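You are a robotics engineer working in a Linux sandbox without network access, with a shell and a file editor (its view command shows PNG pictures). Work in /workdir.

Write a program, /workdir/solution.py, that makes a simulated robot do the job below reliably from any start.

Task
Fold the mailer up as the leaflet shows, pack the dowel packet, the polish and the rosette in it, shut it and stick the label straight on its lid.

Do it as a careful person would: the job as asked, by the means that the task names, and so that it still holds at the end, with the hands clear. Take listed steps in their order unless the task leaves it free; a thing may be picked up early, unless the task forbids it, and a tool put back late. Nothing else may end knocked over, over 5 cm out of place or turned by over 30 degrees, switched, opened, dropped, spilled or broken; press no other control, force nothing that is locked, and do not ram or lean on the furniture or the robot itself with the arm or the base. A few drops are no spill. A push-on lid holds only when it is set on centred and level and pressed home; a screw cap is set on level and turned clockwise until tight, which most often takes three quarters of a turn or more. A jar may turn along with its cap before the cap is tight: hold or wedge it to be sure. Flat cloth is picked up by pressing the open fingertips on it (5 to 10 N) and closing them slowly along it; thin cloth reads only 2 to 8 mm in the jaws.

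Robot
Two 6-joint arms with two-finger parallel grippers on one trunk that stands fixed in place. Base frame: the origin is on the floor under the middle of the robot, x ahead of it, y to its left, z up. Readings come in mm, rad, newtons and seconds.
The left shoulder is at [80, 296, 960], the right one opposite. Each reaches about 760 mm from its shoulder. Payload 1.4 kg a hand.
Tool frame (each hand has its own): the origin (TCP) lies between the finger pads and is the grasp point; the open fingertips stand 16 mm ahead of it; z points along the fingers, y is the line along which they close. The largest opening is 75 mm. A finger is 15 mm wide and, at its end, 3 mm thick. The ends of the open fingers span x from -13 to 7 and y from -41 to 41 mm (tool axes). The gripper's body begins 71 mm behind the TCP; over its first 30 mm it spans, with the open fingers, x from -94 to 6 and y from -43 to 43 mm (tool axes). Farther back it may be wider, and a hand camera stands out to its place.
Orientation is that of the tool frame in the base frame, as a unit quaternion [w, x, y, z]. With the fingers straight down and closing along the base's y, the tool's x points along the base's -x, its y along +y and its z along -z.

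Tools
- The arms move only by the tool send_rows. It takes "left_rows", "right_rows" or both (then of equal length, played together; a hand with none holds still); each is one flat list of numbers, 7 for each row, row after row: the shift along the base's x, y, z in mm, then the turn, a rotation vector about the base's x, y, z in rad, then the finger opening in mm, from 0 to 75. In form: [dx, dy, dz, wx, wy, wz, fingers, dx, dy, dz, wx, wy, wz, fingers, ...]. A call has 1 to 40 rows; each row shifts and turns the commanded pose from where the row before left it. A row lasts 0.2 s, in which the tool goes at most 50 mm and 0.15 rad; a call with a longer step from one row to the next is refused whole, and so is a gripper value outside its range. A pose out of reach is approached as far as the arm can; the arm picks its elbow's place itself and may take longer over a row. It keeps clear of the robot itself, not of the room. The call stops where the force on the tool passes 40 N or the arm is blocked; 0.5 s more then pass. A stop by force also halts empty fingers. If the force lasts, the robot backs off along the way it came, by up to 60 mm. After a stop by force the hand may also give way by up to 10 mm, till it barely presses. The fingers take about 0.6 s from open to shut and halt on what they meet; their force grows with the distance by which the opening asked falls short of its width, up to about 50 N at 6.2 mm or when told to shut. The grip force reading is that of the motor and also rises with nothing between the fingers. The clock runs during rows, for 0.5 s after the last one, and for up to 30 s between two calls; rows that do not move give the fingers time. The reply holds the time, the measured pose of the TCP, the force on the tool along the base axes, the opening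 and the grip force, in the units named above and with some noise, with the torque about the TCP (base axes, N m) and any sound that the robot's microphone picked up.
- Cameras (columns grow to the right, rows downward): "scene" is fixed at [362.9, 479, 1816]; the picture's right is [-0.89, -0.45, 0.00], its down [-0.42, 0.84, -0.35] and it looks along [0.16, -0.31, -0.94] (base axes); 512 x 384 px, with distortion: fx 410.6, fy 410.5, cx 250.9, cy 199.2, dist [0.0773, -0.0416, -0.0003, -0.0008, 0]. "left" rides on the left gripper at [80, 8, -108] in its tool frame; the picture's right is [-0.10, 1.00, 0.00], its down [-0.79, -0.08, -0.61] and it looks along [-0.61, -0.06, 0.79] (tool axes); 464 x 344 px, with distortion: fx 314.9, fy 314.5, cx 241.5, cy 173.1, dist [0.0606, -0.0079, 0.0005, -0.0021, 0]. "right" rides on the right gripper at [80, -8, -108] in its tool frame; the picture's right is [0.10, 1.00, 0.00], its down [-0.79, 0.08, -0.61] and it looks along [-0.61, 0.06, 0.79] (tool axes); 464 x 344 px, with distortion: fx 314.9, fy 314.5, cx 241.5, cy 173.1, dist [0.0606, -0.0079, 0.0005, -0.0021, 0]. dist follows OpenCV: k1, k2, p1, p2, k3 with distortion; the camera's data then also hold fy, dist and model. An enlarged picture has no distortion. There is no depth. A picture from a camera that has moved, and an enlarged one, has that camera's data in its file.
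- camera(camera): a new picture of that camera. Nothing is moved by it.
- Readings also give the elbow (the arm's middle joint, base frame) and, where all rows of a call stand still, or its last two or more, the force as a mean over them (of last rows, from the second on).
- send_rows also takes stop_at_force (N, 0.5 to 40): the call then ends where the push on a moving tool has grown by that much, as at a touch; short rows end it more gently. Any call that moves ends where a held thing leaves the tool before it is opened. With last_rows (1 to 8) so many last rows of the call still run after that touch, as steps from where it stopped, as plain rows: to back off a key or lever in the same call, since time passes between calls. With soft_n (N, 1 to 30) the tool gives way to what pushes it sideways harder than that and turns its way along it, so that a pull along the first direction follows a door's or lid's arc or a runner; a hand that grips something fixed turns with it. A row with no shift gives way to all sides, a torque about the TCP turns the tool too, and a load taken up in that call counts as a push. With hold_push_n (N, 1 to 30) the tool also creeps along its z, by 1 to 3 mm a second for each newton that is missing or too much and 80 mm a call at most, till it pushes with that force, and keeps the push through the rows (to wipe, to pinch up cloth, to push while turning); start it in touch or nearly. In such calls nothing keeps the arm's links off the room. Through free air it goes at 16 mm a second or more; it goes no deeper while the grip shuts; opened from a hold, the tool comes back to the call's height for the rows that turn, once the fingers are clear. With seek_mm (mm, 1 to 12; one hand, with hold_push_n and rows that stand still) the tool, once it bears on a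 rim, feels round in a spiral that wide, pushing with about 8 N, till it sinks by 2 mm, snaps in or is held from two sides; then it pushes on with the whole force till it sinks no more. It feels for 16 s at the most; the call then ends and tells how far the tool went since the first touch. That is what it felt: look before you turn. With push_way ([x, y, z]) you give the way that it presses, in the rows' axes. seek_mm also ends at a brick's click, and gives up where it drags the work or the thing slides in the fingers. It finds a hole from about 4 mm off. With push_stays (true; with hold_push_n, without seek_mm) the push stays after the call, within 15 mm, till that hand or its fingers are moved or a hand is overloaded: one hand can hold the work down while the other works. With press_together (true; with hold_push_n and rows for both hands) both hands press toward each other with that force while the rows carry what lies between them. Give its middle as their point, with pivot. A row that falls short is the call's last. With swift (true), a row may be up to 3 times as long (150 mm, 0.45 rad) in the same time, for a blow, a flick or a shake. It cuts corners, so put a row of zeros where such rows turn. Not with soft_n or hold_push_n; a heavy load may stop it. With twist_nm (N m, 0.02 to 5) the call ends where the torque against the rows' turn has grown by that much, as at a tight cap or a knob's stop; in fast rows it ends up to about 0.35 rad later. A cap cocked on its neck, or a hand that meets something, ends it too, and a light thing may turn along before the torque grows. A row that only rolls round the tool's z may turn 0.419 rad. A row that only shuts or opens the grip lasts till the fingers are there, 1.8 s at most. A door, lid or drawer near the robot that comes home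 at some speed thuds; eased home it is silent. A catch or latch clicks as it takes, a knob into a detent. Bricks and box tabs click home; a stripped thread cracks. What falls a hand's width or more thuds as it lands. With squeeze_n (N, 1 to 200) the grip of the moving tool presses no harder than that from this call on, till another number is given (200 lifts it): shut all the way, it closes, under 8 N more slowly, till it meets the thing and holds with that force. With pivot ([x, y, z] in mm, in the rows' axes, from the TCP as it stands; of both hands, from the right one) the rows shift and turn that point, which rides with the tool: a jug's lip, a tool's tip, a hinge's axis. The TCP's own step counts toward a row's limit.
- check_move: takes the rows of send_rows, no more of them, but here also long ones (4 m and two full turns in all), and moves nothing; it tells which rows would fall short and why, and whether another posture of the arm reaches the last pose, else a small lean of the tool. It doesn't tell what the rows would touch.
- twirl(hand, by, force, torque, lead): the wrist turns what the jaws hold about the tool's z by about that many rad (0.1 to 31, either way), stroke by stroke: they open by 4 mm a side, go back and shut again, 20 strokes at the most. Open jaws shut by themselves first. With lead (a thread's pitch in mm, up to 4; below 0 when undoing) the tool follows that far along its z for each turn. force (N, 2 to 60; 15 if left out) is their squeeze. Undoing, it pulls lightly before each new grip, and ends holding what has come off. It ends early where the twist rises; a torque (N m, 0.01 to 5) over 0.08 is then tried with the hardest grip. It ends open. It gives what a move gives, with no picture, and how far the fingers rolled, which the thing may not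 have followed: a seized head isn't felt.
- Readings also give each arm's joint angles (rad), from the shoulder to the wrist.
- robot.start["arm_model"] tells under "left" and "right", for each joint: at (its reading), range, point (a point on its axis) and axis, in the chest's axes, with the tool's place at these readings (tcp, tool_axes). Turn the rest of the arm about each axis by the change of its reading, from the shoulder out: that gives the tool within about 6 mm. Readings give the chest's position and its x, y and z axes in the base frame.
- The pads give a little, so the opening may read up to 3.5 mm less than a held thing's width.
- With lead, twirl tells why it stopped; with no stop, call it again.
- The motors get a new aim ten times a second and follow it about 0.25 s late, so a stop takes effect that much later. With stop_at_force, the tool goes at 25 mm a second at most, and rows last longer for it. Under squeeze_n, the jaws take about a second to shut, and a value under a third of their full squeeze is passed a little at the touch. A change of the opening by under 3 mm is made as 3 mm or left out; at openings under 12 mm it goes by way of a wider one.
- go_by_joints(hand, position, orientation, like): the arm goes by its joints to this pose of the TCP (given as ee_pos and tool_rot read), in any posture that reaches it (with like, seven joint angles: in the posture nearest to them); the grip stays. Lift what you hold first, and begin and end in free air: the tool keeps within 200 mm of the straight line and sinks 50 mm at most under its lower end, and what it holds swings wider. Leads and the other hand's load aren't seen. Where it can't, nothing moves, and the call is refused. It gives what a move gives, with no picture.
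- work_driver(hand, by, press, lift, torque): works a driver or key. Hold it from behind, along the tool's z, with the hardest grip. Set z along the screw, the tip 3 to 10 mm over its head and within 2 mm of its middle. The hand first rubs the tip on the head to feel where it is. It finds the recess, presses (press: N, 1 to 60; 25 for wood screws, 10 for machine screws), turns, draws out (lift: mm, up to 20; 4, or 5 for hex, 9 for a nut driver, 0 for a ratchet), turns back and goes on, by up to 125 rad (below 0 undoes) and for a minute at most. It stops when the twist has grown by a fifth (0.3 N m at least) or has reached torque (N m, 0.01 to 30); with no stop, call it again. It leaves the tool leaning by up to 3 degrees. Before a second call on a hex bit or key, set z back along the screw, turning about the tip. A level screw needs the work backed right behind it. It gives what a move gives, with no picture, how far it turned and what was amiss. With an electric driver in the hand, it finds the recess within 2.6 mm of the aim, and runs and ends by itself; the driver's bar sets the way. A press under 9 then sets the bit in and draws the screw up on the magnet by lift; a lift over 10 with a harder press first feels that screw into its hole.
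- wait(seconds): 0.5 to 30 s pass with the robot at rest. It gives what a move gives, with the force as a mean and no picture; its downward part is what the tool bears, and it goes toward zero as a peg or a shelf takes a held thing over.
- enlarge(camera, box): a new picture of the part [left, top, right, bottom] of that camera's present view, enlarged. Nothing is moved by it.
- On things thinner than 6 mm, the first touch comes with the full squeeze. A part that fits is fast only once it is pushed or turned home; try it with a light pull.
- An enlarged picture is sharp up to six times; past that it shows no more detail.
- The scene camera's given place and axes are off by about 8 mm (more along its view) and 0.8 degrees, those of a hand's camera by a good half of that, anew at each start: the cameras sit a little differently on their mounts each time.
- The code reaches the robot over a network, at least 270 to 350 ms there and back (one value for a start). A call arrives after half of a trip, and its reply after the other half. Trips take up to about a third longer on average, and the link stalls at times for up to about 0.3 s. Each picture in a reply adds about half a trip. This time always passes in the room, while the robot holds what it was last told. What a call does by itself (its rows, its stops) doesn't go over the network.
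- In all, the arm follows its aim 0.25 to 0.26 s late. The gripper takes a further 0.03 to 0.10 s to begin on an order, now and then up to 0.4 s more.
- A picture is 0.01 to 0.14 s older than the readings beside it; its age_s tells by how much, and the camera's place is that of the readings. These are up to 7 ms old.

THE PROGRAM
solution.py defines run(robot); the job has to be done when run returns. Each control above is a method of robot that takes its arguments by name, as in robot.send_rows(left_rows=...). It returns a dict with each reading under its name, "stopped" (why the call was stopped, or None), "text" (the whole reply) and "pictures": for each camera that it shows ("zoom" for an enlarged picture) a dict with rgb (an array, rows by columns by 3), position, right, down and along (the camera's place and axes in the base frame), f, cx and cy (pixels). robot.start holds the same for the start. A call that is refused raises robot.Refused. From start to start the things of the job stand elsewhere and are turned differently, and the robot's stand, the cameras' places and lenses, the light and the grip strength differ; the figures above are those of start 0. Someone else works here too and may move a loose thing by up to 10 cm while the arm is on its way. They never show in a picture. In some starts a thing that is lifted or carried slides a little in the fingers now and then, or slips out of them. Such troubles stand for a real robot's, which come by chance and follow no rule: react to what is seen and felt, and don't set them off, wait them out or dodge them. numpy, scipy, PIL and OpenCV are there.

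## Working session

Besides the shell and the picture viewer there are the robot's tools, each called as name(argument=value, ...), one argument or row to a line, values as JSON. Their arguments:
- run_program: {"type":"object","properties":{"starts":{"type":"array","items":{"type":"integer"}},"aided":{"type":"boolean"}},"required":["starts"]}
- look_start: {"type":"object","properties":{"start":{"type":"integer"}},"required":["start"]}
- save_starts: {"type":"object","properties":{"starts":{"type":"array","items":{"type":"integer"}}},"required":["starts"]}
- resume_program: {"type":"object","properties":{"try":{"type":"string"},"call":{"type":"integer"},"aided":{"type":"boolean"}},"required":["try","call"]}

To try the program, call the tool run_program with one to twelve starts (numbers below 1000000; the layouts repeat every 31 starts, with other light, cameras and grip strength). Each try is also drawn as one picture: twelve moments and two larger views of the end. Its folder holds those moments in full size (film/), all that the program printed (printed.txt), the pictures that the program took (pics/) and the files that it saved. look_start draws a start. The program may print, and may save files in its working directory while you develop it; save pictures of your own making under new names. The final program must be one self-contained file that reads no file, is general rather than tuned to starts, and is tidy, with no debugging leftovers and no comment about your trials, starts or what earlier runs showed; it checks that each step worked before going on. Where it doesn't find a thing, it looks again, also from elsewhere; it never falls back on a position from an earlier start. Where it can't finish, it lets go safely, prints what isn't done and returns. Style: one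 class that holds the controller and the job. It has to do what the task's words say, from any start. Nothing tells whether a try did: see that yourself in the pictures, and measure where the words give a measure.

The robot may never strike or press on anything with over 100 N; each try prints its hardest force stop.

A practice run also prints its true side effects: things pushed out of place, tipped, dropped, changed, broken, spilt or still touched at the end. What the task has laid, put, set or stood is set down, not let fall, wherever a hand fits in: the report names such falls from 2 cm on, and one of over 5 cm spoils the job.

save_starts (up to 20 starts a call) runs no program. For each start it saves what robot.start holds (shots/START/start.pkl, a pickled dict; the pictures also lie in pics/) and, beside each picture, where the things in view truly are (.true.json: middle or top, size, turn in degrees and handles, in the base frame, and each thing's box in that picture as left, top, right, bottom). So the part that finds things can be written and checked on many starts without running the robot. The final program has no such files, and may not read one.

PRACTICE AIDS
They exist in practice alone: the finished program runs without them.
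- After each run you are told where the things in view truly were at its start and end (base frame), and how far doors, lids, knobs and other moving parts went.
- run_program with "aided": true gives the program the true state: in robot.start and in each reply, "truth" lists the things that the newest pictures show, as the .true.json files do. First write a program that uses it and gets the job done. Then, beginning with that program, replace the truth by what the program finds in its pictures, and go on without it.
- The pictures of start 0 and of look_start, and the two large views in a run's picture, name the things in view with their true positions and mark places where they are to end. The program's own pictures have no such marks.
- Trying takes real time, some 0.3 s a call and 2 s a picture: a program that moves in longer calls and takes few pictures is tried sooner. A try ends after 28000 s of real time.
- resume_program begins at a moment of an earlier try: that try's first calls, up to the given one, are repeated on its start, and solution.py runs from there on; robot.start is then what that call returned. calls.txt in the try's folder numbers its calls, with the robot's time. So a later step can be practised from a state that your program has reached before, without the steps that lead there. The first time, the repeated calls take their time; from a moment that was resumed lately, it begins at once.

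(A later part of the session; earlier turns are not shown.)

```bash
cd /workdir/dev; cat src/70_do.py
```

```text
    # ---------------------------------------------------------------- working on the card

    def at(self, tip, R=None, opening=None, force=None, **_):
        """A stop for a move, from its values in the box's frame."""
        M, origin = box_frame(self.place)
        pushes = force is not None and force.any()
        return origin + M @ tip, None if R is None else M @ R, opening, M @ force if pushes else None

    def tip(self, hand):
        M, origin = box_frame(self.place)
        return (self.pose(hand)[0] - origin) @ M

    def touch_down(self, hand, tip):
        """Lower the fingers till they bear on what lies at about this place; tells how much higher they are."""
        self.move(hand, self.at(tip + 8 * Z), step=12, exact=3)
        self.move(hand, self.at(tip + 3 * Z), exact=1.2)
        self.move(hand, self.at(tip, force=-3 * Z), self.at(tip, force=-5 * Z))
        self.st(hand, "touch")
        return (self.tip(hand)[2] - tip[2]) * Z

    def take_hold(self, hand, hold, force):
        """Press the mailer down with a force or, with none, clamp it or prop it."""
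        tip = hold["tip"]
        if force:
            self.move(hand, self.at(tip + 5 * Z), step=12, exact=2.5)
            if not self.move(hand, *(self.at(tip, force=-share * force * Z) for share in (0, 0.3, 0.6, 1)), step=6):
                raise Failure(f"the {hand} hand cannot hold the mailer down")
        elif hold["opening"] == CLAMP:
            if self.move(hand, self.at(tip), step=12, exact=1.5):
                self.move(hand, (None, None, 0), rest=2)
            if not 0.8 < self.width(hand) < 15:
                raise Failure(f"the {hand} hand missed its hold")
        else:
            self.move(hand, self.at(tip + 10 * Y), step=12, exact=1.5)
            self.move(hand, self.at(tip), step=3, rest=2)

    def let_go(self, hand, hold):
        if hold[0]["opening"] == CLAMP:
            self.move(hand, (None, None, CLAMP), rest=1)
        self.move(hand, self.at(hold[0]["tip"] + 4 * Z), self.at(**hold[1]), step=12)

    def follow(self, hand, way, extra=None):
        """Go along a way stop by stop, adding to an extra push where the fingers lag; tells how many stops were reached."""
        extra = 0 * Z if extra is None else extra
        for i, s in enumerate(way):
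            for again in (True, False):
                free = self.move(hand, self.at(**{**s, "force": s["force"] + extra}), step=12)
                self.st(hand, f"{[round(a) for a in s['folds'].values()]} plan {s['force'].round(1)} extra {extra.round(1)}")
                self.watch()
                lag = s["tip"] - self.tip(hand)
                if np.linalg.norm(lag) > (26 if free and again else 17 if free or again else 7):
                    return i
                J = box_frame(self.place)[0].T @ self.true_pose(hand, self.aim[hand])[2][:3]
                extra[:] = limited(extra + 0.7 * np.linalg.solve(J / STIFFNESS @ J.T + 0.3 * np.eye(3), lag), 3)
                if np.linalg.norm(lag) < (3 if s is way[-1] or not free else 12):
                    break
        return len(way)

    def swing(self, hand, way):
        self.move(hand, self.at(**way[1]), step=12, exact=1.5)
        reached = self.follow(hand, way[2:])
        self.peek()
        self.retrace(hand, way[:reached + 3])

    def sweep(self, hand, way):
        """Push a stiff flap round, the harder the less it yields, and keep up with the holding hand as that gives way."""
        def target(s):
            held, axes = self.pose(OTHER[hand])
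            return rest + (held - rest) * [1, 1, 0] + exp(log(axes @ rest_axes.T) * Z) @ (self.at(**s)[0] - rest)

        (rest, rest_axes), extra = self.pose(OTHER[hand]), 0 * Z
        self.move(hand, self.at(**way[1]), step=12, exact=1.5)
        self.move(hand, self.at(way[2]["tip"]))
        for i in range(3, len(way)):
            _, R, _, force = self.at(**way[i])
            spin = cross(unit(self.at(**way[i - 1])[3]), unit(force))
            extra = exp(spin) @ extra
            for _ in range(4):
                self.move(hand, (target(way[i]), R, 0, force + extra), step=12)
                lag = cross(unit(spin), cross(target(way[i]) - self.pose(hand)[0], unit(spin)))
                outward = unit(cross(force, spin))
                self.st(hand, f"{[round(a) for a in way[i]['folds'].values()]} plan {way[i]['force'].round(1)} extra {(extra @ box_frame(self.place)[0]).round(1)} lag {lag @ unit(force):.1f}/{np.linalg.norm(lag):.1f} held {((target(way[i]) - self.at(**way[i])[0]) @ box_frame(self.place)[0]).round(1)}")
                self.watch()
                extra = limited(extra + 0.12 * lag - outward * max((extra + 0.12 * lag) @ outward - 0.8, 0), 4)
                if lag @ unit(force) < 3:
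                    break
            if lag @ unit(force) < -13:
                return self.move(hand, (self.pose(hand)[0] - 60 * R[:, 2],), step=10)
            if lag @ unit(force) > 10:
                break
        self.peek()
        self.retrace(hand, way[:i + 1])

    def retrace(self, hand, way):
        """Go back along a way, so that the card springs back gently."""
        self.move(hand, *(self.at(**{**s, "force": None}) for s in way[-2::-1]), step=25)

    def crease(self, hand, way):
        self.move(hand, self.at(**way[1]), step=12, exact=1.5)
        reached = self.follow(hand, way[2:-2])
        if reached < len(way) - 7:
            return self.retrace(hand, way[:reached + 3])
        self.move(hand, *(self.at(**s) for s in way[-2:]), step=10)
        self.peek()

    def roll(self, hand, way):
        """The jaws rise as they close on the double wall, so that its tab clears the base, and pinch it till it clicks."""
        self.move(hand, self.at(**way[1]), step=12, exact=1.5)
        inward, clicks = np.sign(way[6]["force"]) * X, self.clicks
        reached = self.follow(hand, way[2:6] + shifted(way[6:7], 6 * inward))
        way = shifted(way, np.clip((self.tip(hand) - way[6]["tip"]) @ inward - 1, -2, 5) * inward)
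        reached += self.follow(hand, way[7:-4]) if reached == 5 else 0
        if reached < len(way) - 7:
            tip, R = self.pose(hand)
            return self.move(hand, (tip, None, 74), (tip - 60 * R[:, 2],), step=8)
        self.move(hand, *(self.at(**s) for s in way[-4:-1]), step=2.5, rest=1, squeeze_n=20)
        for pinch in range(3):
            self.move(hand, (None, None, 0), rest=4, squeeze_n=20)
            self.st(hand, "pinched")
            self.peek()
            self.move(hand, self.at(self.tip(hand), force=-4 * Z), rest=2, step=3, squeeze_n=8)
            self.move(hand, self.at(self.tip(hand)), (None, None, 15), step=1.5, rest=2)
            self.st(hand, "eased")
            self.peek()
            if self.clicks > clicks:
                break
            self.move(hand, self.at(self.tip(hand) + 5 * Z, None, 18), step=3)
        self.move(hand, (None, None, way[-1]["opening"]), self.at(**way[-1]), step=8)

    def scoop(self, hand, way):
        way = shifted(way, self.touch_down(hand, way[1]["tip"]))
        self.move(hand, self.at(way[2]["tip"], force=1.3 * way[2]["force"] - 3 * Z), step=3, rest=2)
        self.st(hand, "loaded")
        self.move(hand, *(self.at(**s) for s in way[2:]), step=5, rest=2)
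        self.st(hand, "up")
        self.peek()
        self.move(hand, self.at(way[-1]["tip"]), self.at(way[-1]["tip"] - 25 * unit(way[2]["force"])), step=8)

    def spread_in_notch(self, hand, tip):
        """Set the shut fingers on the table in the flat front wall's notch and spread them; tells how much higher they are."""
        self.move(hand, self.at(tip + self.touch_down(hand, tip), None, 18, vec(0, 1.5, -4)), step=3, rest=2)
        self.st(hand, "spread")
        self.closeup(hand)
        return (self.tip(hand)[2] - tip[2]) * Z

    def lift_by_notch(self, hand, way):
        way = shifted(way, self.spread_in_notch(hand, way[1]["tip"]))
        self.follow(hand, way[3:])
        self.closeup(hand)
        self.peek()
        self.move(hand, *(self.at(**{**s, "force": None}) for s in way[-2:4:-1]))
        self.move(hand, (None, None, 0), rest=1)
        self.move(hand, self.at(self.tip(hand) + vec(0, -25, 25)))

    def squeeze_in(self, hand, way):
        """Take the tuck past the front wall, keeping up with the mailer as it yields; tells how far it has, or None."""
        extra, shift, i = 0 * Z, 0 * Z, 3
        for look in range(10 * (self.follow(hand, way[:4], extra) == 4)):
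            shift, tuck = self.wedged(hand, shift, way[i]["folds"])
            lag = way[i]["tip"] + shift - self.tip(hand)
            shift, i = shift - lag * X, i + (np.linalg.norm(lag[1:]) < 4 + look / 3)
            if tuck > 75 and i == len(way):
                return shift
            if tuck <= 75 or not self.follow(hand, shifted([way[i]], shift), extra):
                break
        return None

    def enter(self, hand, way):
        """One finger keeps the lid down while the other lets go of the tuck; if that stays inside, the lid is pressed home."""
        self.move(hand, self.at(**way[1]), step=12, exact=1.5)
        shift = self.squeeze_in(hand, way[2:9])
        if shift is not None and self.follow(hand, shifted(way[9:11], shift)) and self.wedged(hand, shift, way[10]["folds"])[1] > 86:
            self.follow(hand, shifted(way[11:], shift))
            self.move(hand, self.at(way[-1]["tip"] + shift, force=-6 * Z), rest=3)
            self.peek()
        self.move(hand, self.at(self.tip(hand), None, 70), self.at(self.tip(hand) + vec(0, -8, 25)), step=6)
        self.move(hand, self.at(**{**way[0], "opening": 70}))

    def fetch(self, name, grip):
        """Take a thing off the table with the right hand, unless it has been moved; tells whether it is held."""
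        middle = self.things[name]["middle"]
        tip, R = grip_pose(middle * [1, 1, 0] + TABLE * Z, *grip)
        self.go("right", tip + 70 * Z, R, 75)
        self.move("right", (tip + 38 * Z,), exact=2)
        pic = self.look("right")
        seen = self.find_things(pic).get(name)
        aside = np.linalg.norm(cross(unit(seen["middle"] - pic["at"]), middle - pic["at"])) if seen else np.inf
        self.note("before", name, aside, seen and ((seen["middle"] - middle).round(1), seen["match"]))
        if aside < 10 or self.tries[f"pack the {name}"] % 3 == 2 and not 16 < aside < np.inf:
            self.move("right", (tip + 20 * Z,), (tip,), step=8, exact=2)
            self.st("right", "round it")
            if self.pose("right")[0][2] - tip[2] < 6:
                self.move("right", (None, None, 0), rest=3, squeeze_n=11)
                self.st("right", "gripped")
            if not self.holding(name):
                self.move("right", (None, None, 75), rest=1)
        self.move("right", (tip + 70 * Z,), step=10)
        return self.holding(name)

    def put_back(self, thing, grip):
        tip, R = grip_pose(thing["middle"] * [1, 1, 0] + TABLE * Z, *grip)
        self.go("right", tip + 70 * Z, R, load=28)
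        self.move("right", (tip,), step=8, exact=2)
        self.move("right", (None, None, 75), rest=2)
        self.move("right", (tip + 70 * Z,))

    def holding(self, name):
        return any(size and -6 < self.width("right") - size < 5 for size in THINGS[name][:2])

    def set_down(self, name, plan):
        """Carry a thing into the tray and let go of it, unless it has slipped from the fingers."""
        way, (x, y, *_, yaw) = plan["way"], plan["settings"][1:]
        self.go("right", *self.at(**way[0])[:2], load=28)
        self.refine("right")
        self.move("right", self.at(way[1]["tip"]), exact=1.5)
        if not self.holding(name):
            return
        self.move("right", *(self.at(s["tip"]) for s in way[2:]), step=8, exact=2)
        self.st("right", "down")
        self.peek()
        self.packed[name] = block((x, y), THINGS[name], yaw) + (CARD - TABLE) * Z
        self.move("right", (None, None, self.width("right") + 9), rest=3)
        self.move("right", *(self.at(s["tip"]) for s in way[-2::-1]), step=8)

    def peel(self, hand, grip):
        """Take the label by its free end and peel it off the feeder; tells whether it is off."""
        tips, R = self.peel_way(*grip)
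        self.go(hand, tips[0], R, 34)
        self.move(hand, (tips[1],), exact=2)
        self.move(hand, (tips[2],), step=8, exact=1.5)
        self.move(hand, (None, None, 0), rest=3)
        self.st(hand, "pinched")
        self.move(hand, *((tip,) for tip in tips[3:]), step=5)
        self.st(hand, "peeled")
        left = self.find_label(self.zoom(self.label[0], 330))
        return self.width(hand) > 0.15 or left is None or np.linalg.norm(left[0] - self.label[0]) > 10

    def lay(self, hand, side, grip):
        """Carry the label to the lid, see how it sits in the fingers, and lay it on."""
        way = self.lay_way(side, grip)
        self.go(hand, *self.at(**way[0])[:2], load=70)
        self.refine(hand)
        self.move(hand, self.at(**way[1]), exact=1.5)
        way = self.lay_way(side, grip, *self.held_label(hand, side))
        self.move(hand, self.at(**way[1]), exact=1.5)
        self.peek()
        for s in way[2:6]:
            self.move(hand, self.at(**s), step=5, exact=None if s is way[5] else 2)
        self.peek()
        self.carried = {}
        self.move(hand, self.at(**way[6]), step=3, rest=2)
        self.move(hand, self.at(**way[7]), step=3)
        self.move(hand, self.at(**way[8]))

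    def dab(self, hand, way):
        for s in way[1:-1]:
            self.move(hand, self.at(s["tip"] + 8 * Z), exact=3)
            self.move(hand, *(self.at(s["tip"], force=-force * Z) for force in (0, 3, 5)), step=4, rest=3)
            self.st(hand, "dab")
            self.move(hand, self.at(s["tip"] + 12 * Z), step=6)
        self.move(hand, self.at(**way[-1]))

    def carry_out(self, plan, action):
        """One hand holds the card, if need be, while the other works."""
        hand, hold = plan["hand"], plan.get("hold")
        self.note("plan", hand, plan["settings"], plan["score"], *((hold[0]["tip"], hold[0]["R"][:, 2], hold[0]["R"][:, 1], hold[0]["opening"], plan["press"]) if hold else ()))
        self.park(*SIDES)
        if hold:
            self.go(OTHER[hand], *self.at(**hold[1])[:3])
            self.refine(OTHER[hand])
        try:
            if hold:
                self.take_hold(OTHER[hand], hold[0], plan["press"])
                self.st(OTHER[hand], "hold")
            self.go(hand, *self.at(**plan["way"][0])[:3])
            self.refine(hand)
            action(hand, plan["way"])
            self.park(hand)
        finally:
            if hold:
                self.let_go(OTHER[hand], hold)

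    def slide(self, hand, grip, path):
        """Take the mailer by a handle and slide it through a row of places."""
        def pose(place):
            return self.handle_pose(hand, grip, *box_frame(place))

        self.park(OTHER[hand])
        tip, R = pose(self.place)
        pressed, spread = grip["R"] is None, 0 < grip["opening"] < 20
        free, held = (0, grip["opening"]) if spread else (grip["opening"], 0)
        self.go(hand, tip - 45 * R[:, 2], R, free)
        self.refine(hand)
        path = uniform_filter1d(np.r_[[self.place], path[1:], path[-1:]], 3, axis=0, mode="nearest")
        if spread and grip["tip"][2] < 5:
            grip = {**grip, "tip": grip["tip"] + self.spread_in_notch(hand, grip["tip"] * [1, 1, 0])}
        elif not self.move(hand, pose(self.place), step=12, exact=None if pressed else 1.2):
            return self.move(hand, (tip - 45 * R[:, 2],))
        self.move(hand, (*pose(self.place), held, -6 * Z if pressed else None), rest=1)
        self.st(hand, "taken")
        for first in range(1, len(path), 4):
            if spread and self.width(hand) > held - 0.6 or not spread and not pressed and self.width(hand) < 0.8:
                break
            stops = []
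            for place in path[first:first + 4]:
                ahead = unit(pose(place)[0] - pose(self.place)[0] + 1e-6)
                stops.append((*pose(place), held, 3 * ahead - 6 * Z if pressed else None))
                self.place = place
            self.move(hand, *stops, step=10)
            self.st(hand, "slid")
        tip, R = self.pose(hand)
        self.place = self.place + (tip - pose(self.place)[0]) * [1, 1, 0]
        self.move(hand, (tip, None, free), rest=1)
        self.move(hand, (tip - 35 * R[:, 2],))
```

```bash
cd /workdir/dev; cat src/60_fold.py
```

```text
    # ---------------------------------------------------------------- the ways of the fingers

    @staticmethod
    def base_area(xs=(-70, 70), ys=(-36, 36)):
        return [(*xs, *ys, 0)]

    @staticmethod
    def side_areas(angles):
        """Where the side walls can be held down while they lie flat."""
        return [(s * inner, s * outer, -38, 38, drawback) for side, s in SIDES.items()
                for inner, outer, drawback in ((103, 140, 2), (158, 190, 3))
                if angles[f"{side} outer wall"] < 4 and bend_of(angles, side) < 8]

    def scoop_work(self, angles, name):
        """The pad of an open finger catches the far edge of a row of flat panels and lifts them round a crease."""
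        panel = PANELS[name]
        push, reach = -panel["out"], ROWS[name][1]

        def script(across, tilt, lean, flip):
            R = pusher(push, tilt, lean, flip)
            hinge = (panel["hinge"] + across * panel["axis"] + flip * 35 * R[:, 1]) * [1, 1, 0] + sole(R, 70) * Z
            way = [stop(hinge - (reach + 5) * push + height * Z, R, 70) for height in (40, 0)]
            for angle in np.linspace(0, 40, 6):
                tipped = turn(panel["axis"], angle)
                force = tipped @ (5 * push + (angle > 0) * panel["moment"] / reach * Z)
                way.append(stop(hinge - reach * tipped @ push, R, 70, {name: angle}, force))
            return way

        choices = [(abs(lean) / 8 + (tilt - 5) / 6, across, tilt, lean, flip) for across, tilt, lean, flip in
                   product((-27, 27), (5, 14), (-24, -12, 0, 12, 24), (1, -1))]
        return self.lay_out(angles, [name], script, choices, self.presses(self.base_area()))

    def crease_work(self, angles, side):
        """The shut fingers raise a side wall, bend its upper part over the ears and press that down outside them."""
        s, names = SIDES[side], [f"{side} {part}" for part in ("outer wall", "wall top", "inner wall")]
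        # The three creases' angles, the fingertips' distance from the last one, and their push.
        marks = [(92, 20, 6, 34, 1.5), (92, 38, 8, 36, 2), (92, 56, 10, 34, 2), (92, 72, 10, 28, 2), (90, 84, 10, 26, 2.5),
                 (74, 72, 8, 23, 1.5), (60, 84, 10, 22, 2), (46, 98, 10, 22, 2.5), (32, 110, 10, 22, 2.5),
                 (17, 122, 10, 22, 3), (2, 138, 10, 22, 3)]

        def script(across, tilt, lean, flip):
            way = self.swing_way(angles, names[0], 88, -s * across, (tilt, -10), lean, flip)
            R = pusher(-s * X, 17, lean, flip)
            for *folds, reach, push in marks:
                folds = dict(zip(names, folds))
                tip, normal = touching({**angles, **folds}, names[2], vec(s * (153 + reach), across, 0), R, 0)
                way.append(stop(tip, R, 0, folds, push * normal))
            return way + [stop(tip - 25 * normal, R), stop(tip - 25 * normal + 25 * s * X + 20 * Z, R)]

        choices = [(lean / 10 + (45 - tilt) / 5 + abs(y) / 12, y, tilt, -s * lean, flip) for y, tilt, lean, flip in
                   product((-24, -12, 0), (45, 35), (5, 15, 25, 35), (1, -1))]
        return self.lay_out(angles, row_and_ears(side), script, choices, self.presses(self.base_area((-10 * s, -70 * s))))

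    def notch_work(self, angles):
        """The fingers spread in the front wall's notch and lift the wall."""
        hinge = PANELS["front wall"]["hinge"]

        def script(share, lean, flip):
            R = pusher(X, 0, lean, flip)
            way = [stop(vec(0, -105, height), R) for height in (40, 0)]
            for angle in np.linspace(0, 45, 6):
                tipped = turn(X, -angle)
                grip = hinge + tipped @ (-46 * Y)
                held = turn(X, -share * angle)
                way.append(stop(grip + held @ vec(0, -6.4, -1.5), held @ R, 18, {"front wall": angle},
                                tipped @ Z * min(angle / 8, 1) * PANELS["front wall"]["moment"] / 46))
            return way

        choices = [(10 * (0.6 - share) + abs(lean) / 3, share, lean, flip)
                   for share, lean, flip in product((0.6, 0.4, 0.2), (-2, -8, -15), (1, -1))]
        return self.lay_out(angles, ["front wall"], script, choices, self.presses(self.base_area(ys=(-30, 15))))

    @staticmethod
    def swing_way(angles, name, top, across, tilts, lean, flip):
        """The shut fingers go under the end of a raised row of panels and push it round its first crease."""
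        panel, rest, (last, length, near) = PANELS[name], angles[name], ROWS[name]
        way = []
        for angle in rest + (top - rest) * np.linspace(0, 1, int((top - rest) / 14) + 3) ** 1.2:
            reach = np.interp(angle, (75, 120), (length - 13, near))
            point = (panel["hinge"] + across * panel["axis"] + reach * panel["out"]) * [1, 1, 0]
            chain = [n for n in PANELS[last]["chain"]
                     if name in PANELS[n]["chain"] and (point - PANELS[n]["hinge"]) @ panel["out"] > 0]
            R = pusher(-panel["out"], np.interp(angle, (45, 130), tilts), lean, flip)
            push = spring(name, rest, angle) / (reach + 3)
            folds = {**bowed(angles, chain[:-1], point, push), name: angle}
            tip, normal = touching({**angles, **folds}, chain[0], point, R, 0)
            tip[2] = max(tip[2], 1.5 + sole(R))
            way.append(stop(tip, R, 0, folds, push * normal))
        first = way[0]
        outside = first["tip"] + np.interp(rest, (15, 60), (26, 14)) * panel["out"] + 14 * max(-cos(rest), 0) * Z
        return [stop(outside + 45 * Z + 8 * panel["out"], first["R"]), stop(outside, first["R"])] + way

    def swing_work(self, angles, name, top):
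        areas = self.side_areas(angles) + ([] if top > 130 else self.base_area())
        offsets = (-75, -30, 30, 75) if name == "front wall" else (-52, 0, 52)
        choices = [(abs(lean) / 10 + abs(tilts[0] - 45) / 5, across, tilts, lean, flip) for across, tilts, lean, flip in
                   product(offsets, ((45, 45), (45, 20), (35, 0)), (-35, -15, 0, 15, 35), (1, -1))]
        return self.lay_out(angles, [name], partial(self.swing_way, angles, name, top), choices, self.presses(areas))

    @staticmethod
    def upright(angles):
        """How far the back wall may rise without bringing the wings into the way of a side wall that is still straight."""
        straight = any(bend_of(angles, side) < 55 for side in SIDES)
        return max(89 - 0.53 * angles["lid"], 80) if straight else 90

    def lean_work(self, angles):
        """A back wall that has risen too far is pushed back by way of its lid."""
        def script(across, tilt, lean, flip):
            R, way = pusher(Y, tilt, lean, flip), []
            for share in np.linspace(-0.1, 1, 6):
                folds = {"back wall": angles["back wall"] + share * (self.upright(angles) - 18 - angles["back wall"]),
                         "lid": angles["lid"] - 9 * share}
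                tip, normal = touching({**angles, **folds}, "lid", vec(across, 185, CARD), R, 0)
                way.append(stop(tip, R, 0, folds, abs(share) * normal))
            return [stop(way[0]["tip"] - 12 * Y - back * R[:, 2], R) for back in (45, 0)] + way

        choices = [(abs(lean) / 10 + abs(across) / 40, across, tilt, lean, flip)
                   for across, tilt, lean, flip in product((-45, 0, 45), (35, 45, 55), (-30, -15, 0, 15, 30), (1, -1))]
        return self.lay_out(angles, ["lid"], script, choices, self.presses(self.base_area() + self.side_areas(angles)))

    def upright_work(self, angles, name):
        """A creased wall that has been pushed back is pushed upright: the back wall by way of a wing of its lid."""
        if name == "front wall":
            return self.swing_work(angles, name, 93)

        def script(side, tilt, lean, flip):
            R, way = pusher(-Y, tilt, -SIDES[side] * lean, flip), []
            for angle in np.linspace(angles[name] - 3, self.upright(angles) + 1, 6):
                tip, normal = touching({**angles, name: angle}, f"{side} wing", vec(SIDES[side] * 106, 165, 0), R, 0)
                way.append(stop(tip, R, 0, {name: angle}, 0.4 * normal))
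            return [stop(way[0]["tip"] + 10 * Y - back * R[:, 2], R) for back in (45, 0)] + way

        choices = [(abs(lean - 50) / 10, side, tilt, lean, flip)
                   for side, tilt, lean, flip in product(SIDES, (-10, 5, 20, 35), (20, 35, 50, 65), (1, -1))]
        return self.lay_out(angles, [name], script, choices, self.presses(self.base_area() + self.side_areas(angles)))

    @staticmethod
    def flap_way(angles, name, top, along, reach, lever, gives, slope, veer, roll):
        """The shut fingers sweep an ear or a wing round toward the panel that bears it, which gives way a little."""
        panel, rest, wall = PANELS[name], angles[name], PANELS[name]["parent"]
        point, inward = vec(panel["hinge"][0], along, 0) + reach * panel["out"], -PANELS[wall]["out"]
        way = []
        for angle in np.linspace(rest, top, 10):
            give = np.interp(angle - rest, (0, 15), (0, 1)) * np.interp(angle, (20, 90, 150), gives)
            folds = {name: angle, wall: angles[wall] + give}
            R = tool_axes(-panel["out"] * cos(slope) - Z * sin(slope), inward) @ turn(Z, roll)
            R = turn(cross(panel["out"], inward), np.interp(angle, (30, 130), veer)) @ R
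            tip, normal = touching({**angles, **folds}, name, point, R, 0)
            way.append(stop(tip, R, 0, folds, normal * spring(name, rest, angle) / lever))
        first = way[0]
        outside = first["tip"] + 10 * (panel["out"] * sin(rest) - inward * cos(rest))
        return [stop(outside - back * first["R"][:, 2], first["R"]) for back in (55, 0)] + way

    @staticmethod
    def flap_choices(slopes, veers):
        return [(abs(slope - slopes[2]) / 15 + abs(veer[0] - veers[0][0]) / 10 + (roll % 180 > 0), slope, veer, roll)
                for slope, veer, roll in product(slopes, veers, range(0, 360, 45))]

    def ear_work(self, angles, name):
        script = partial(self.flap_way, angles, name, 158, 1.05 * PANELS[name]["hinge"][1], 31, 31, (6, 0, -10))
        choices = self.flap_choices((30, 42, 55, 70), ((0, 0), (0, 30), (-20, -20), (-20, 10), (15, 35)))
        return self.lay_out(angles, [name], script, choices, self.presses(self.base_area() + self.side_areas(angles)))

    def wing_work(self, angles, name):
        """The fingers come from the front and begin on the wing's edge, for the lid yields first to a push nearer in."""
        script = partial(self.flap_way, angles, name, 163, 149, 31, 26, (10, 0, -17))
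        choices = self.flap_choices((15, 23, 31, 42), ((42, 42), (42, 25), (52, 52), (35, 55), (32, 32)))
        cards = [card_points({**pushed_back(angles), name: angle}) for angle in np.linspace(angles[name], 163, 10)]
        return dict(self.lay_out(angles, [name], script, choices), holds=self.clear_of([self.clamps(SIDES, True)], cards))

    def roll_work(self, angles, side):
        """One finger raises a creased side wall and backs it, while the other pushes its inner part over and down."""
        s, names = SIDES[side], [f"{side} {part}" for part in ("outer wall", "wall top", "inner wall")]
        outer, top, inner = (angles[name] for name in names)
        # The two upper creases' angles, the pad's distance from the last one, the hand's least tilt, the push.
        steps = [*np.linspace((top, inner, 38, 10, 0), (80, 70, 43, 10, 2.2), 6),
                 (76, 86, 38, 5, 2.4), (68, 104, 32, 0, 2.4), (64, 116, 27, 0, 2.4)]

        def script(across, flatter, lean, flip):
            way, steep = [], np.interp(top + inner, (55, 80), (60, 50)) - flatter
            for angle in np.linspace(outer - 3, 89, 5):
                R = pusher(-s * X, np.interp(angle, (40, 80), (45, steep)), lean, flip)
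                pad, normal = touching({**angles, names[0]: angle}, names[0], vec(s * 133, across, 0), R, -flip)
                way.append(stop(pad + flip * 37 * R[:, 1], R, 74, {names[0]: angle}, normal * (angle - outer) / 35))
            for *folds, reach, least, push in steps:
                folds, point = dict(zip(names, (89, *folds))), vec(s * (153 + reach), across, 0)
                x, _, z = placed({**angles, **folds}, names[2], point)
                slant = max(least, heading((96 - s * x, z - 41)))
                R = pusher(-s * X, slant, lean, flip)
                pad, normal = touching({**angles, **folds}, names[2], point, R, flip)
                opening = (max(95 - s * pad[0], 0) + 1) / cos(slant)
                way.append(stop(pad - flip * opening / 2 * R[:, 1], R, opening, folds, normal * push - 2 * s * X))
            first = way[0]
            start = [stop(first["tip"] + 8 * s * X - back * first["R"][:, 2], first["R"], 74) for back in (50, 0)]
            return start + way + [stop(way[-1]["tip"] - 55 * R[:, 2], R, 24, folds)]

        choices = [(lean / 10 + abs(y) / 12 + flatter / 2, y, flatter, -s * lean, flip) for y, flatter, lean, flip in
                   product((-24, -12, 0, 12), (0, 5), (5, 15, 25, 35), (1, -1))]
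        return self.lay_out(angles, row_and_ears(side), script, choices, self.presses(self.base_area((-10 * s, -70 * s))),
                            *[self.clamps([OTHER[side]])] * int(locked(angles, OTHER[side])))

    def tuck_work(self, angles, top):
        """While the other hand holds the lid, the shut fingers push the tuck round, at first by its edge."""
        rest = angles["tuck"]

        def script(across, tilt, lean, flip):
            R, way = pusher(Y, tilt, lean, flip), []
            for angle in np.linspace(rest, top, 9):
                tip, normal = touching({**angles, "tuck": angle}, "tuck", vec(across, 237, 0), R, 0)
                way.append(stop(tip, R, 0, {"tuck": angle}, normal * spring("tuck", rest, angle) / 23))
            outside = way[0]["tip"] - 10 * unit(way[0]["force"])
            return [stop(outside + back * (Z - 0.4 * R[:, 2]), R) for back in (35, 0)] + way

        choices = [(abs(lean) / 10 + abs(across) / 20 + abs(tilt - 35) / 4, across, tilt, lean, flip) for across, tilt, lean, flip in
                   product((-30, 0, 30), (20, 28, 35, 45), (-30, -15, 0, 15, 30), (1, -1))]
        return self.lay_out(angles, ["tuck"], script, choices, self.clamps(lid=panel_frames(angles)["lid"]))

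    def enter_work(self, angles):
        """With the mailer propped, the fingers straddle the tuck's crease, squeeze it past the front wall and press the lid home."""
        lid, tuck = angles["lid"], angles["tuck"]
        seat = np.clip(lid + 12, 40, 50)
        # The lid's and the tuck's angles, the front pad's distance from their crease, the tilt, the jaws' slack, the push.
        marks = [(lid, tuck, 29.5, 0, 2, 0, 0), ((lid + seat) / 2, tuck + 31, 33, 0, 5.3, 1.1, -2.1),
                 (seat + 4, 65, 38.5, 2, 0.4, -0.6, -1.2), (seat + 5.5, 108, 33.5, seat - 2, 3.8, 1.8, -1.2),
                 *((angle, 108, 33.5, angle - 1.5, 3.8, 1.9, -1.4) for angle in (seat / 2 + 32, 60, 71))]

        def script(across, least, most, lean, flip):
            way, corner = [], -7 * abs(sin(lean))
            for *folds, reach, tilt, slack, ahead, up in marks:
                folds, R = dict(zip(("lid", "tuck"), folds)), pusher(Y, np.clip(tilt, least, most), lean, flip)
                frames, closing = panel_frames({**angles, **folds}), flip * R[:, 1]
                (top, on_top), (front, on_front) = frames["lid"], frames["tuck"]
                pad = front @ vec(across, 204 + reach, 0) + on_front
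                opening = min((on_top - pad) @ top[:, 2] / (closing @ top[:, 2]) + slack, 73)
                way.append(stop(pad + opening / 2 * closing + corner * R[:, 2], R, opening, folds, vec(0, ahead, up)))
            back = (pad + opening * closing - on_top) @ top
            for *folds, tilt, opening, share in [(74, 102, 50, 38, 0.5), (77, 100, 38, 44, 1), (84, 95, 28, 52, 1),
                                                 (91, 90, 25, 52, 1)]:
                folds, R = dict(zip(("lid", "tuck"), folds)), pusher(Y, tilt, lean, flip)
                tip = placed({**angles, **folds}, "lid", back + share * (vec(across, 184, 0) - back))
                way.append(stop(tip + R @ vec(0, -flip * opening / 2, corner), R, opening, folds, vec(0, -0.6, -3)))
            return [stop(way[0]["tip"] + height * Z, pusher(Y, max(tilt, least), lean, flip), way[0]["opening"])
                    for height, tilt in ((45, 12), (18, 0))] + way

        choices = [(lean ** 2 / 40 + least / 2 + (70 - most) / 2, 0, least, most, lean, flip)
                   for least, most, lean, flip in product((0, 10), (70, 62, 55), (-20, -10, 0, 10, 20), (1, -1))]
        return self.lay_out(angles, ["lid", "front wall"], script, choices, self.props())

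    def home_work(self, angles):
        """Both fingertips press the lid home near its front edge."""
        def script(across, tilt, flip):
            R, way = pusher(X, 0, tilt, flip), []
            for angle, push in zip(np.linspace(angles["lid"] - 2, 91, 5), (0, 3, 4, 4, 6)):
                tip = placed({**angles, "lid": angle}, "lid", vec(across, 184, 0)) + sole(R) * Z
                way.append(stop(tip, R, 28, {"lid": angle}, -push * Z))
            return [stop(way[0]["tip"] + height * Z, R, 28) for height in (45, 10)] + way

        choices = [(abs(tilt) / 10 + abs(across) / 10, across, tilt, flip)
                   for across, tilt, flip in product((-25, 0, 25), range(-45, 46, 15), (1, -1))]
        return self.lay_out(angles, ["lid"], script, choices)

    def grips(self, name):
        """Headings and leans in which the right hand can take a thing off the table, with their room to spare."""
        thing, (length, width, _) = self.things[name], THINGS[name]
        found = np.array(list(product(thing["yaw"] + np.arange(0, 360, 90 if width else 15), range(10, 61, 5))))
        tips, Rs = (np.array(part) for part in zip(*(grip_pose(thing["middle"] * [1, 1, 0] + TABLE * Z, *grip) for grip in found)))
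        q, slack = self.solve("right", np.stack([tips, tips + 70 * Z], 1), Rs[:, None])
        self.map_room(without=name)
        gaps = self.gaps(self.balls("right", q, 72.0), *self.surroundings("right")[:2]) + 9 * (np.arange(len(RADII)) < 6)
        self.map_room()
        spare = np.minimum(gaps.min((1, 2)), 60 * slack.min(1) - 3)
        return found[spare > 2], np.minimum(spare[spare > 2], 10)

    def pack_work(self, angles, name):
        """The right hand, leaning away from the lid, sets a thing down in the tray, clear of what is packed."""
        (length, width, height), (grips, spare), rng = THINGS[name], self.grips(name), np.random.default_rng(2)
        if not len(grips):
            raise Failure(f"the {name} is out of reach")
        card, packed = cKDTree(card_points(angles)), cKDTree(np.concatenate([[1e3 * Z], *self.packed.values()]))

        def script(x, y, heading, lean, grip, yaw):
            tip, R = grip_pose(vec(x, y, CARD + 1 + length / 2 * abs(sin(lean - grip[1]))), heading, lean)
            opening = (length if abs(cos(yaw - heading)) > 0.5 or not width else width) + 9
            return [stop(tip + share * (Z - lean / 90 * Y), R, opening) for share in (95, 65, 40, 20, 0)]

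        choices = []
        for n in rng.integers(len(grips), size=1500):
            x, y, heading, lean = rng.normal((*SPOTS[name], 0, grips[n, 1]), (6, 5, 12 if width else 20, 8))
            settings = x, y, heading, lean, grips[n], heading + self.things[name]["yaw"] - grips[n, 0]
            way, body = script(*settings), block((x, y), THINGS[name], settings[-1]) + (CARD - TABLE) * Z
            balls = np.array([s["tip"] + (HAND[:, :3] + np.outer(HAND[:, 3], Y) * s["opening"] / 2) @ s["R"].T for s in way])
            over_floor = balls[..., 2] > 15
            gap = min((card.query(balls)[0] - HAND[:, 4])[over_floor].min(), (packed.query(balls)[0] - HAND[:, 4]).min() + 3,
                      packed.query(body)[0].min(), *(np.r_[70, 49] - body[:, :2].max(0)), *(body[:, :2].min(0) + [70, 46]))
            if gap > 0 and abs(lean - grips[n, 1]) < 16:
                choices.append((20 - 2 * min(gap, 6) - spare[n] / 2 + abs(lean - grips[n, 1]) / 5
                                + np.hypot(*(vec(x, y) - SPOTS[name])) / 4 - 5, *settings))
        if not choices:
            raise Failure(f"there is no room for the {name}")
        return dict(self.lay_out(angles, ["base"], script, sorted(choices, key=lambda choice: choice[0])[:120]), hands=["right"])

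    def peel_way(self, tilt, lean, flip):
        """The fingertips' places on their way round the label's free end and up off the feeder, and the hand's axes."""
        middle, yaw = self.label
        inward = -turn(Z, yaw) @ X
        marks = np.array([(-45, 45), (-30, 0), (0, 0), (9, 22), (15, 36), (21, 50), (21, 85)])
        return middle + (LABEL[1] / 2 - OVERHANG) * inward + marks @ [inward, Z], pusher(inward, tilt, lean, flip)

    @staticmethod
    def lay_way(side, grip, reach=OVERHANG, aside=0.0, skew=0.0):
        """The label's far edge goes onto the lid, the rest is lowered round that edge, and the open jaws draw back."""
        ahead, R = side * Y, pusher(side * Y, 52, grip[1] + skew, grip[2])
        far = LABEL_SPOT + LABEL[1] / 2 * ahead - aside * cross(Z, ahead)
        tips = [far + reach * (Z * sin(slope) - ahead * cos(slope)) + height * Z
                for slope, height in ((38, 60), (38, 22), (38, 0), (23, 0), (11, 0), (3, 0))]
        opened = tips[-1] + 8 * grip[2] * R[:, 1]
        return [stop(tip, R) for tip in tips] + [stop(opened - back * ahead + up * Z, R, 16)
                                                 for back, up in ((0, 0), (30, 0), (50, 45))]

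    def label_grips(self):
        """The hand that best reaches the label on its feeder, and the grips in which it can take it, with their drawbacks."""
        found = []
        for hand, *grip in product(SIDES, (44, 52, 60), (-20, 0, 20), (1, -1)):
            q, slack = self.solve(hand, *self.peel_way(*grip))
            gaps = self.gaps(self.balls(hand, q, 34.0), *self.surroundings(hand)[:2])[:, 22:]
            spare = min(gaps.min(), 80 * slack.min() - 4, 10)
            if spare > 0:
                found.append((10 - spare + abs(grip[0] - 52) / 4 + abs(grip[1]) / 5, hand, grip))
        if not found:
            raise Failure("the label is out of reach")
        return min(found)[1], [(drawback, grip) for drawback, hand, grip in found if hand == min(found)[1]]

    def label_work(self, angles, hand, grips):
        """A hand lays the label on the lid, from the front or from behind."""
        choices = [(drawback, side, grip) for drawback, grip in grips for side in (1, -1)]
        return dict(self.lay_out(angles, ["base"], self.lay_way, choices), hands=[hand])

    def dab_work(self, angles, middle):
        """Both fingertips press the label down, from one end to the other."""
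        def script(side, lean, flip):
            R = pusher(X, 0, lean, flip)
            tips = [middle + side * y * Y + sole(R) * Z for y in (30, 10, -10, -30)]
            return [stop(tip, R, 28) for tip in (tips[0] + 45 * Z, *tips, tips[-1] + 45 * Z)]

        choices = [(abs(lean) / 10 + (side < 0), side, lean, flip)
                   for side, lean, flip in product((1, -1), range(-45, 46, 15), (1, -1))]
        return self.lay_out(angles, ["base"], script, choices)
```

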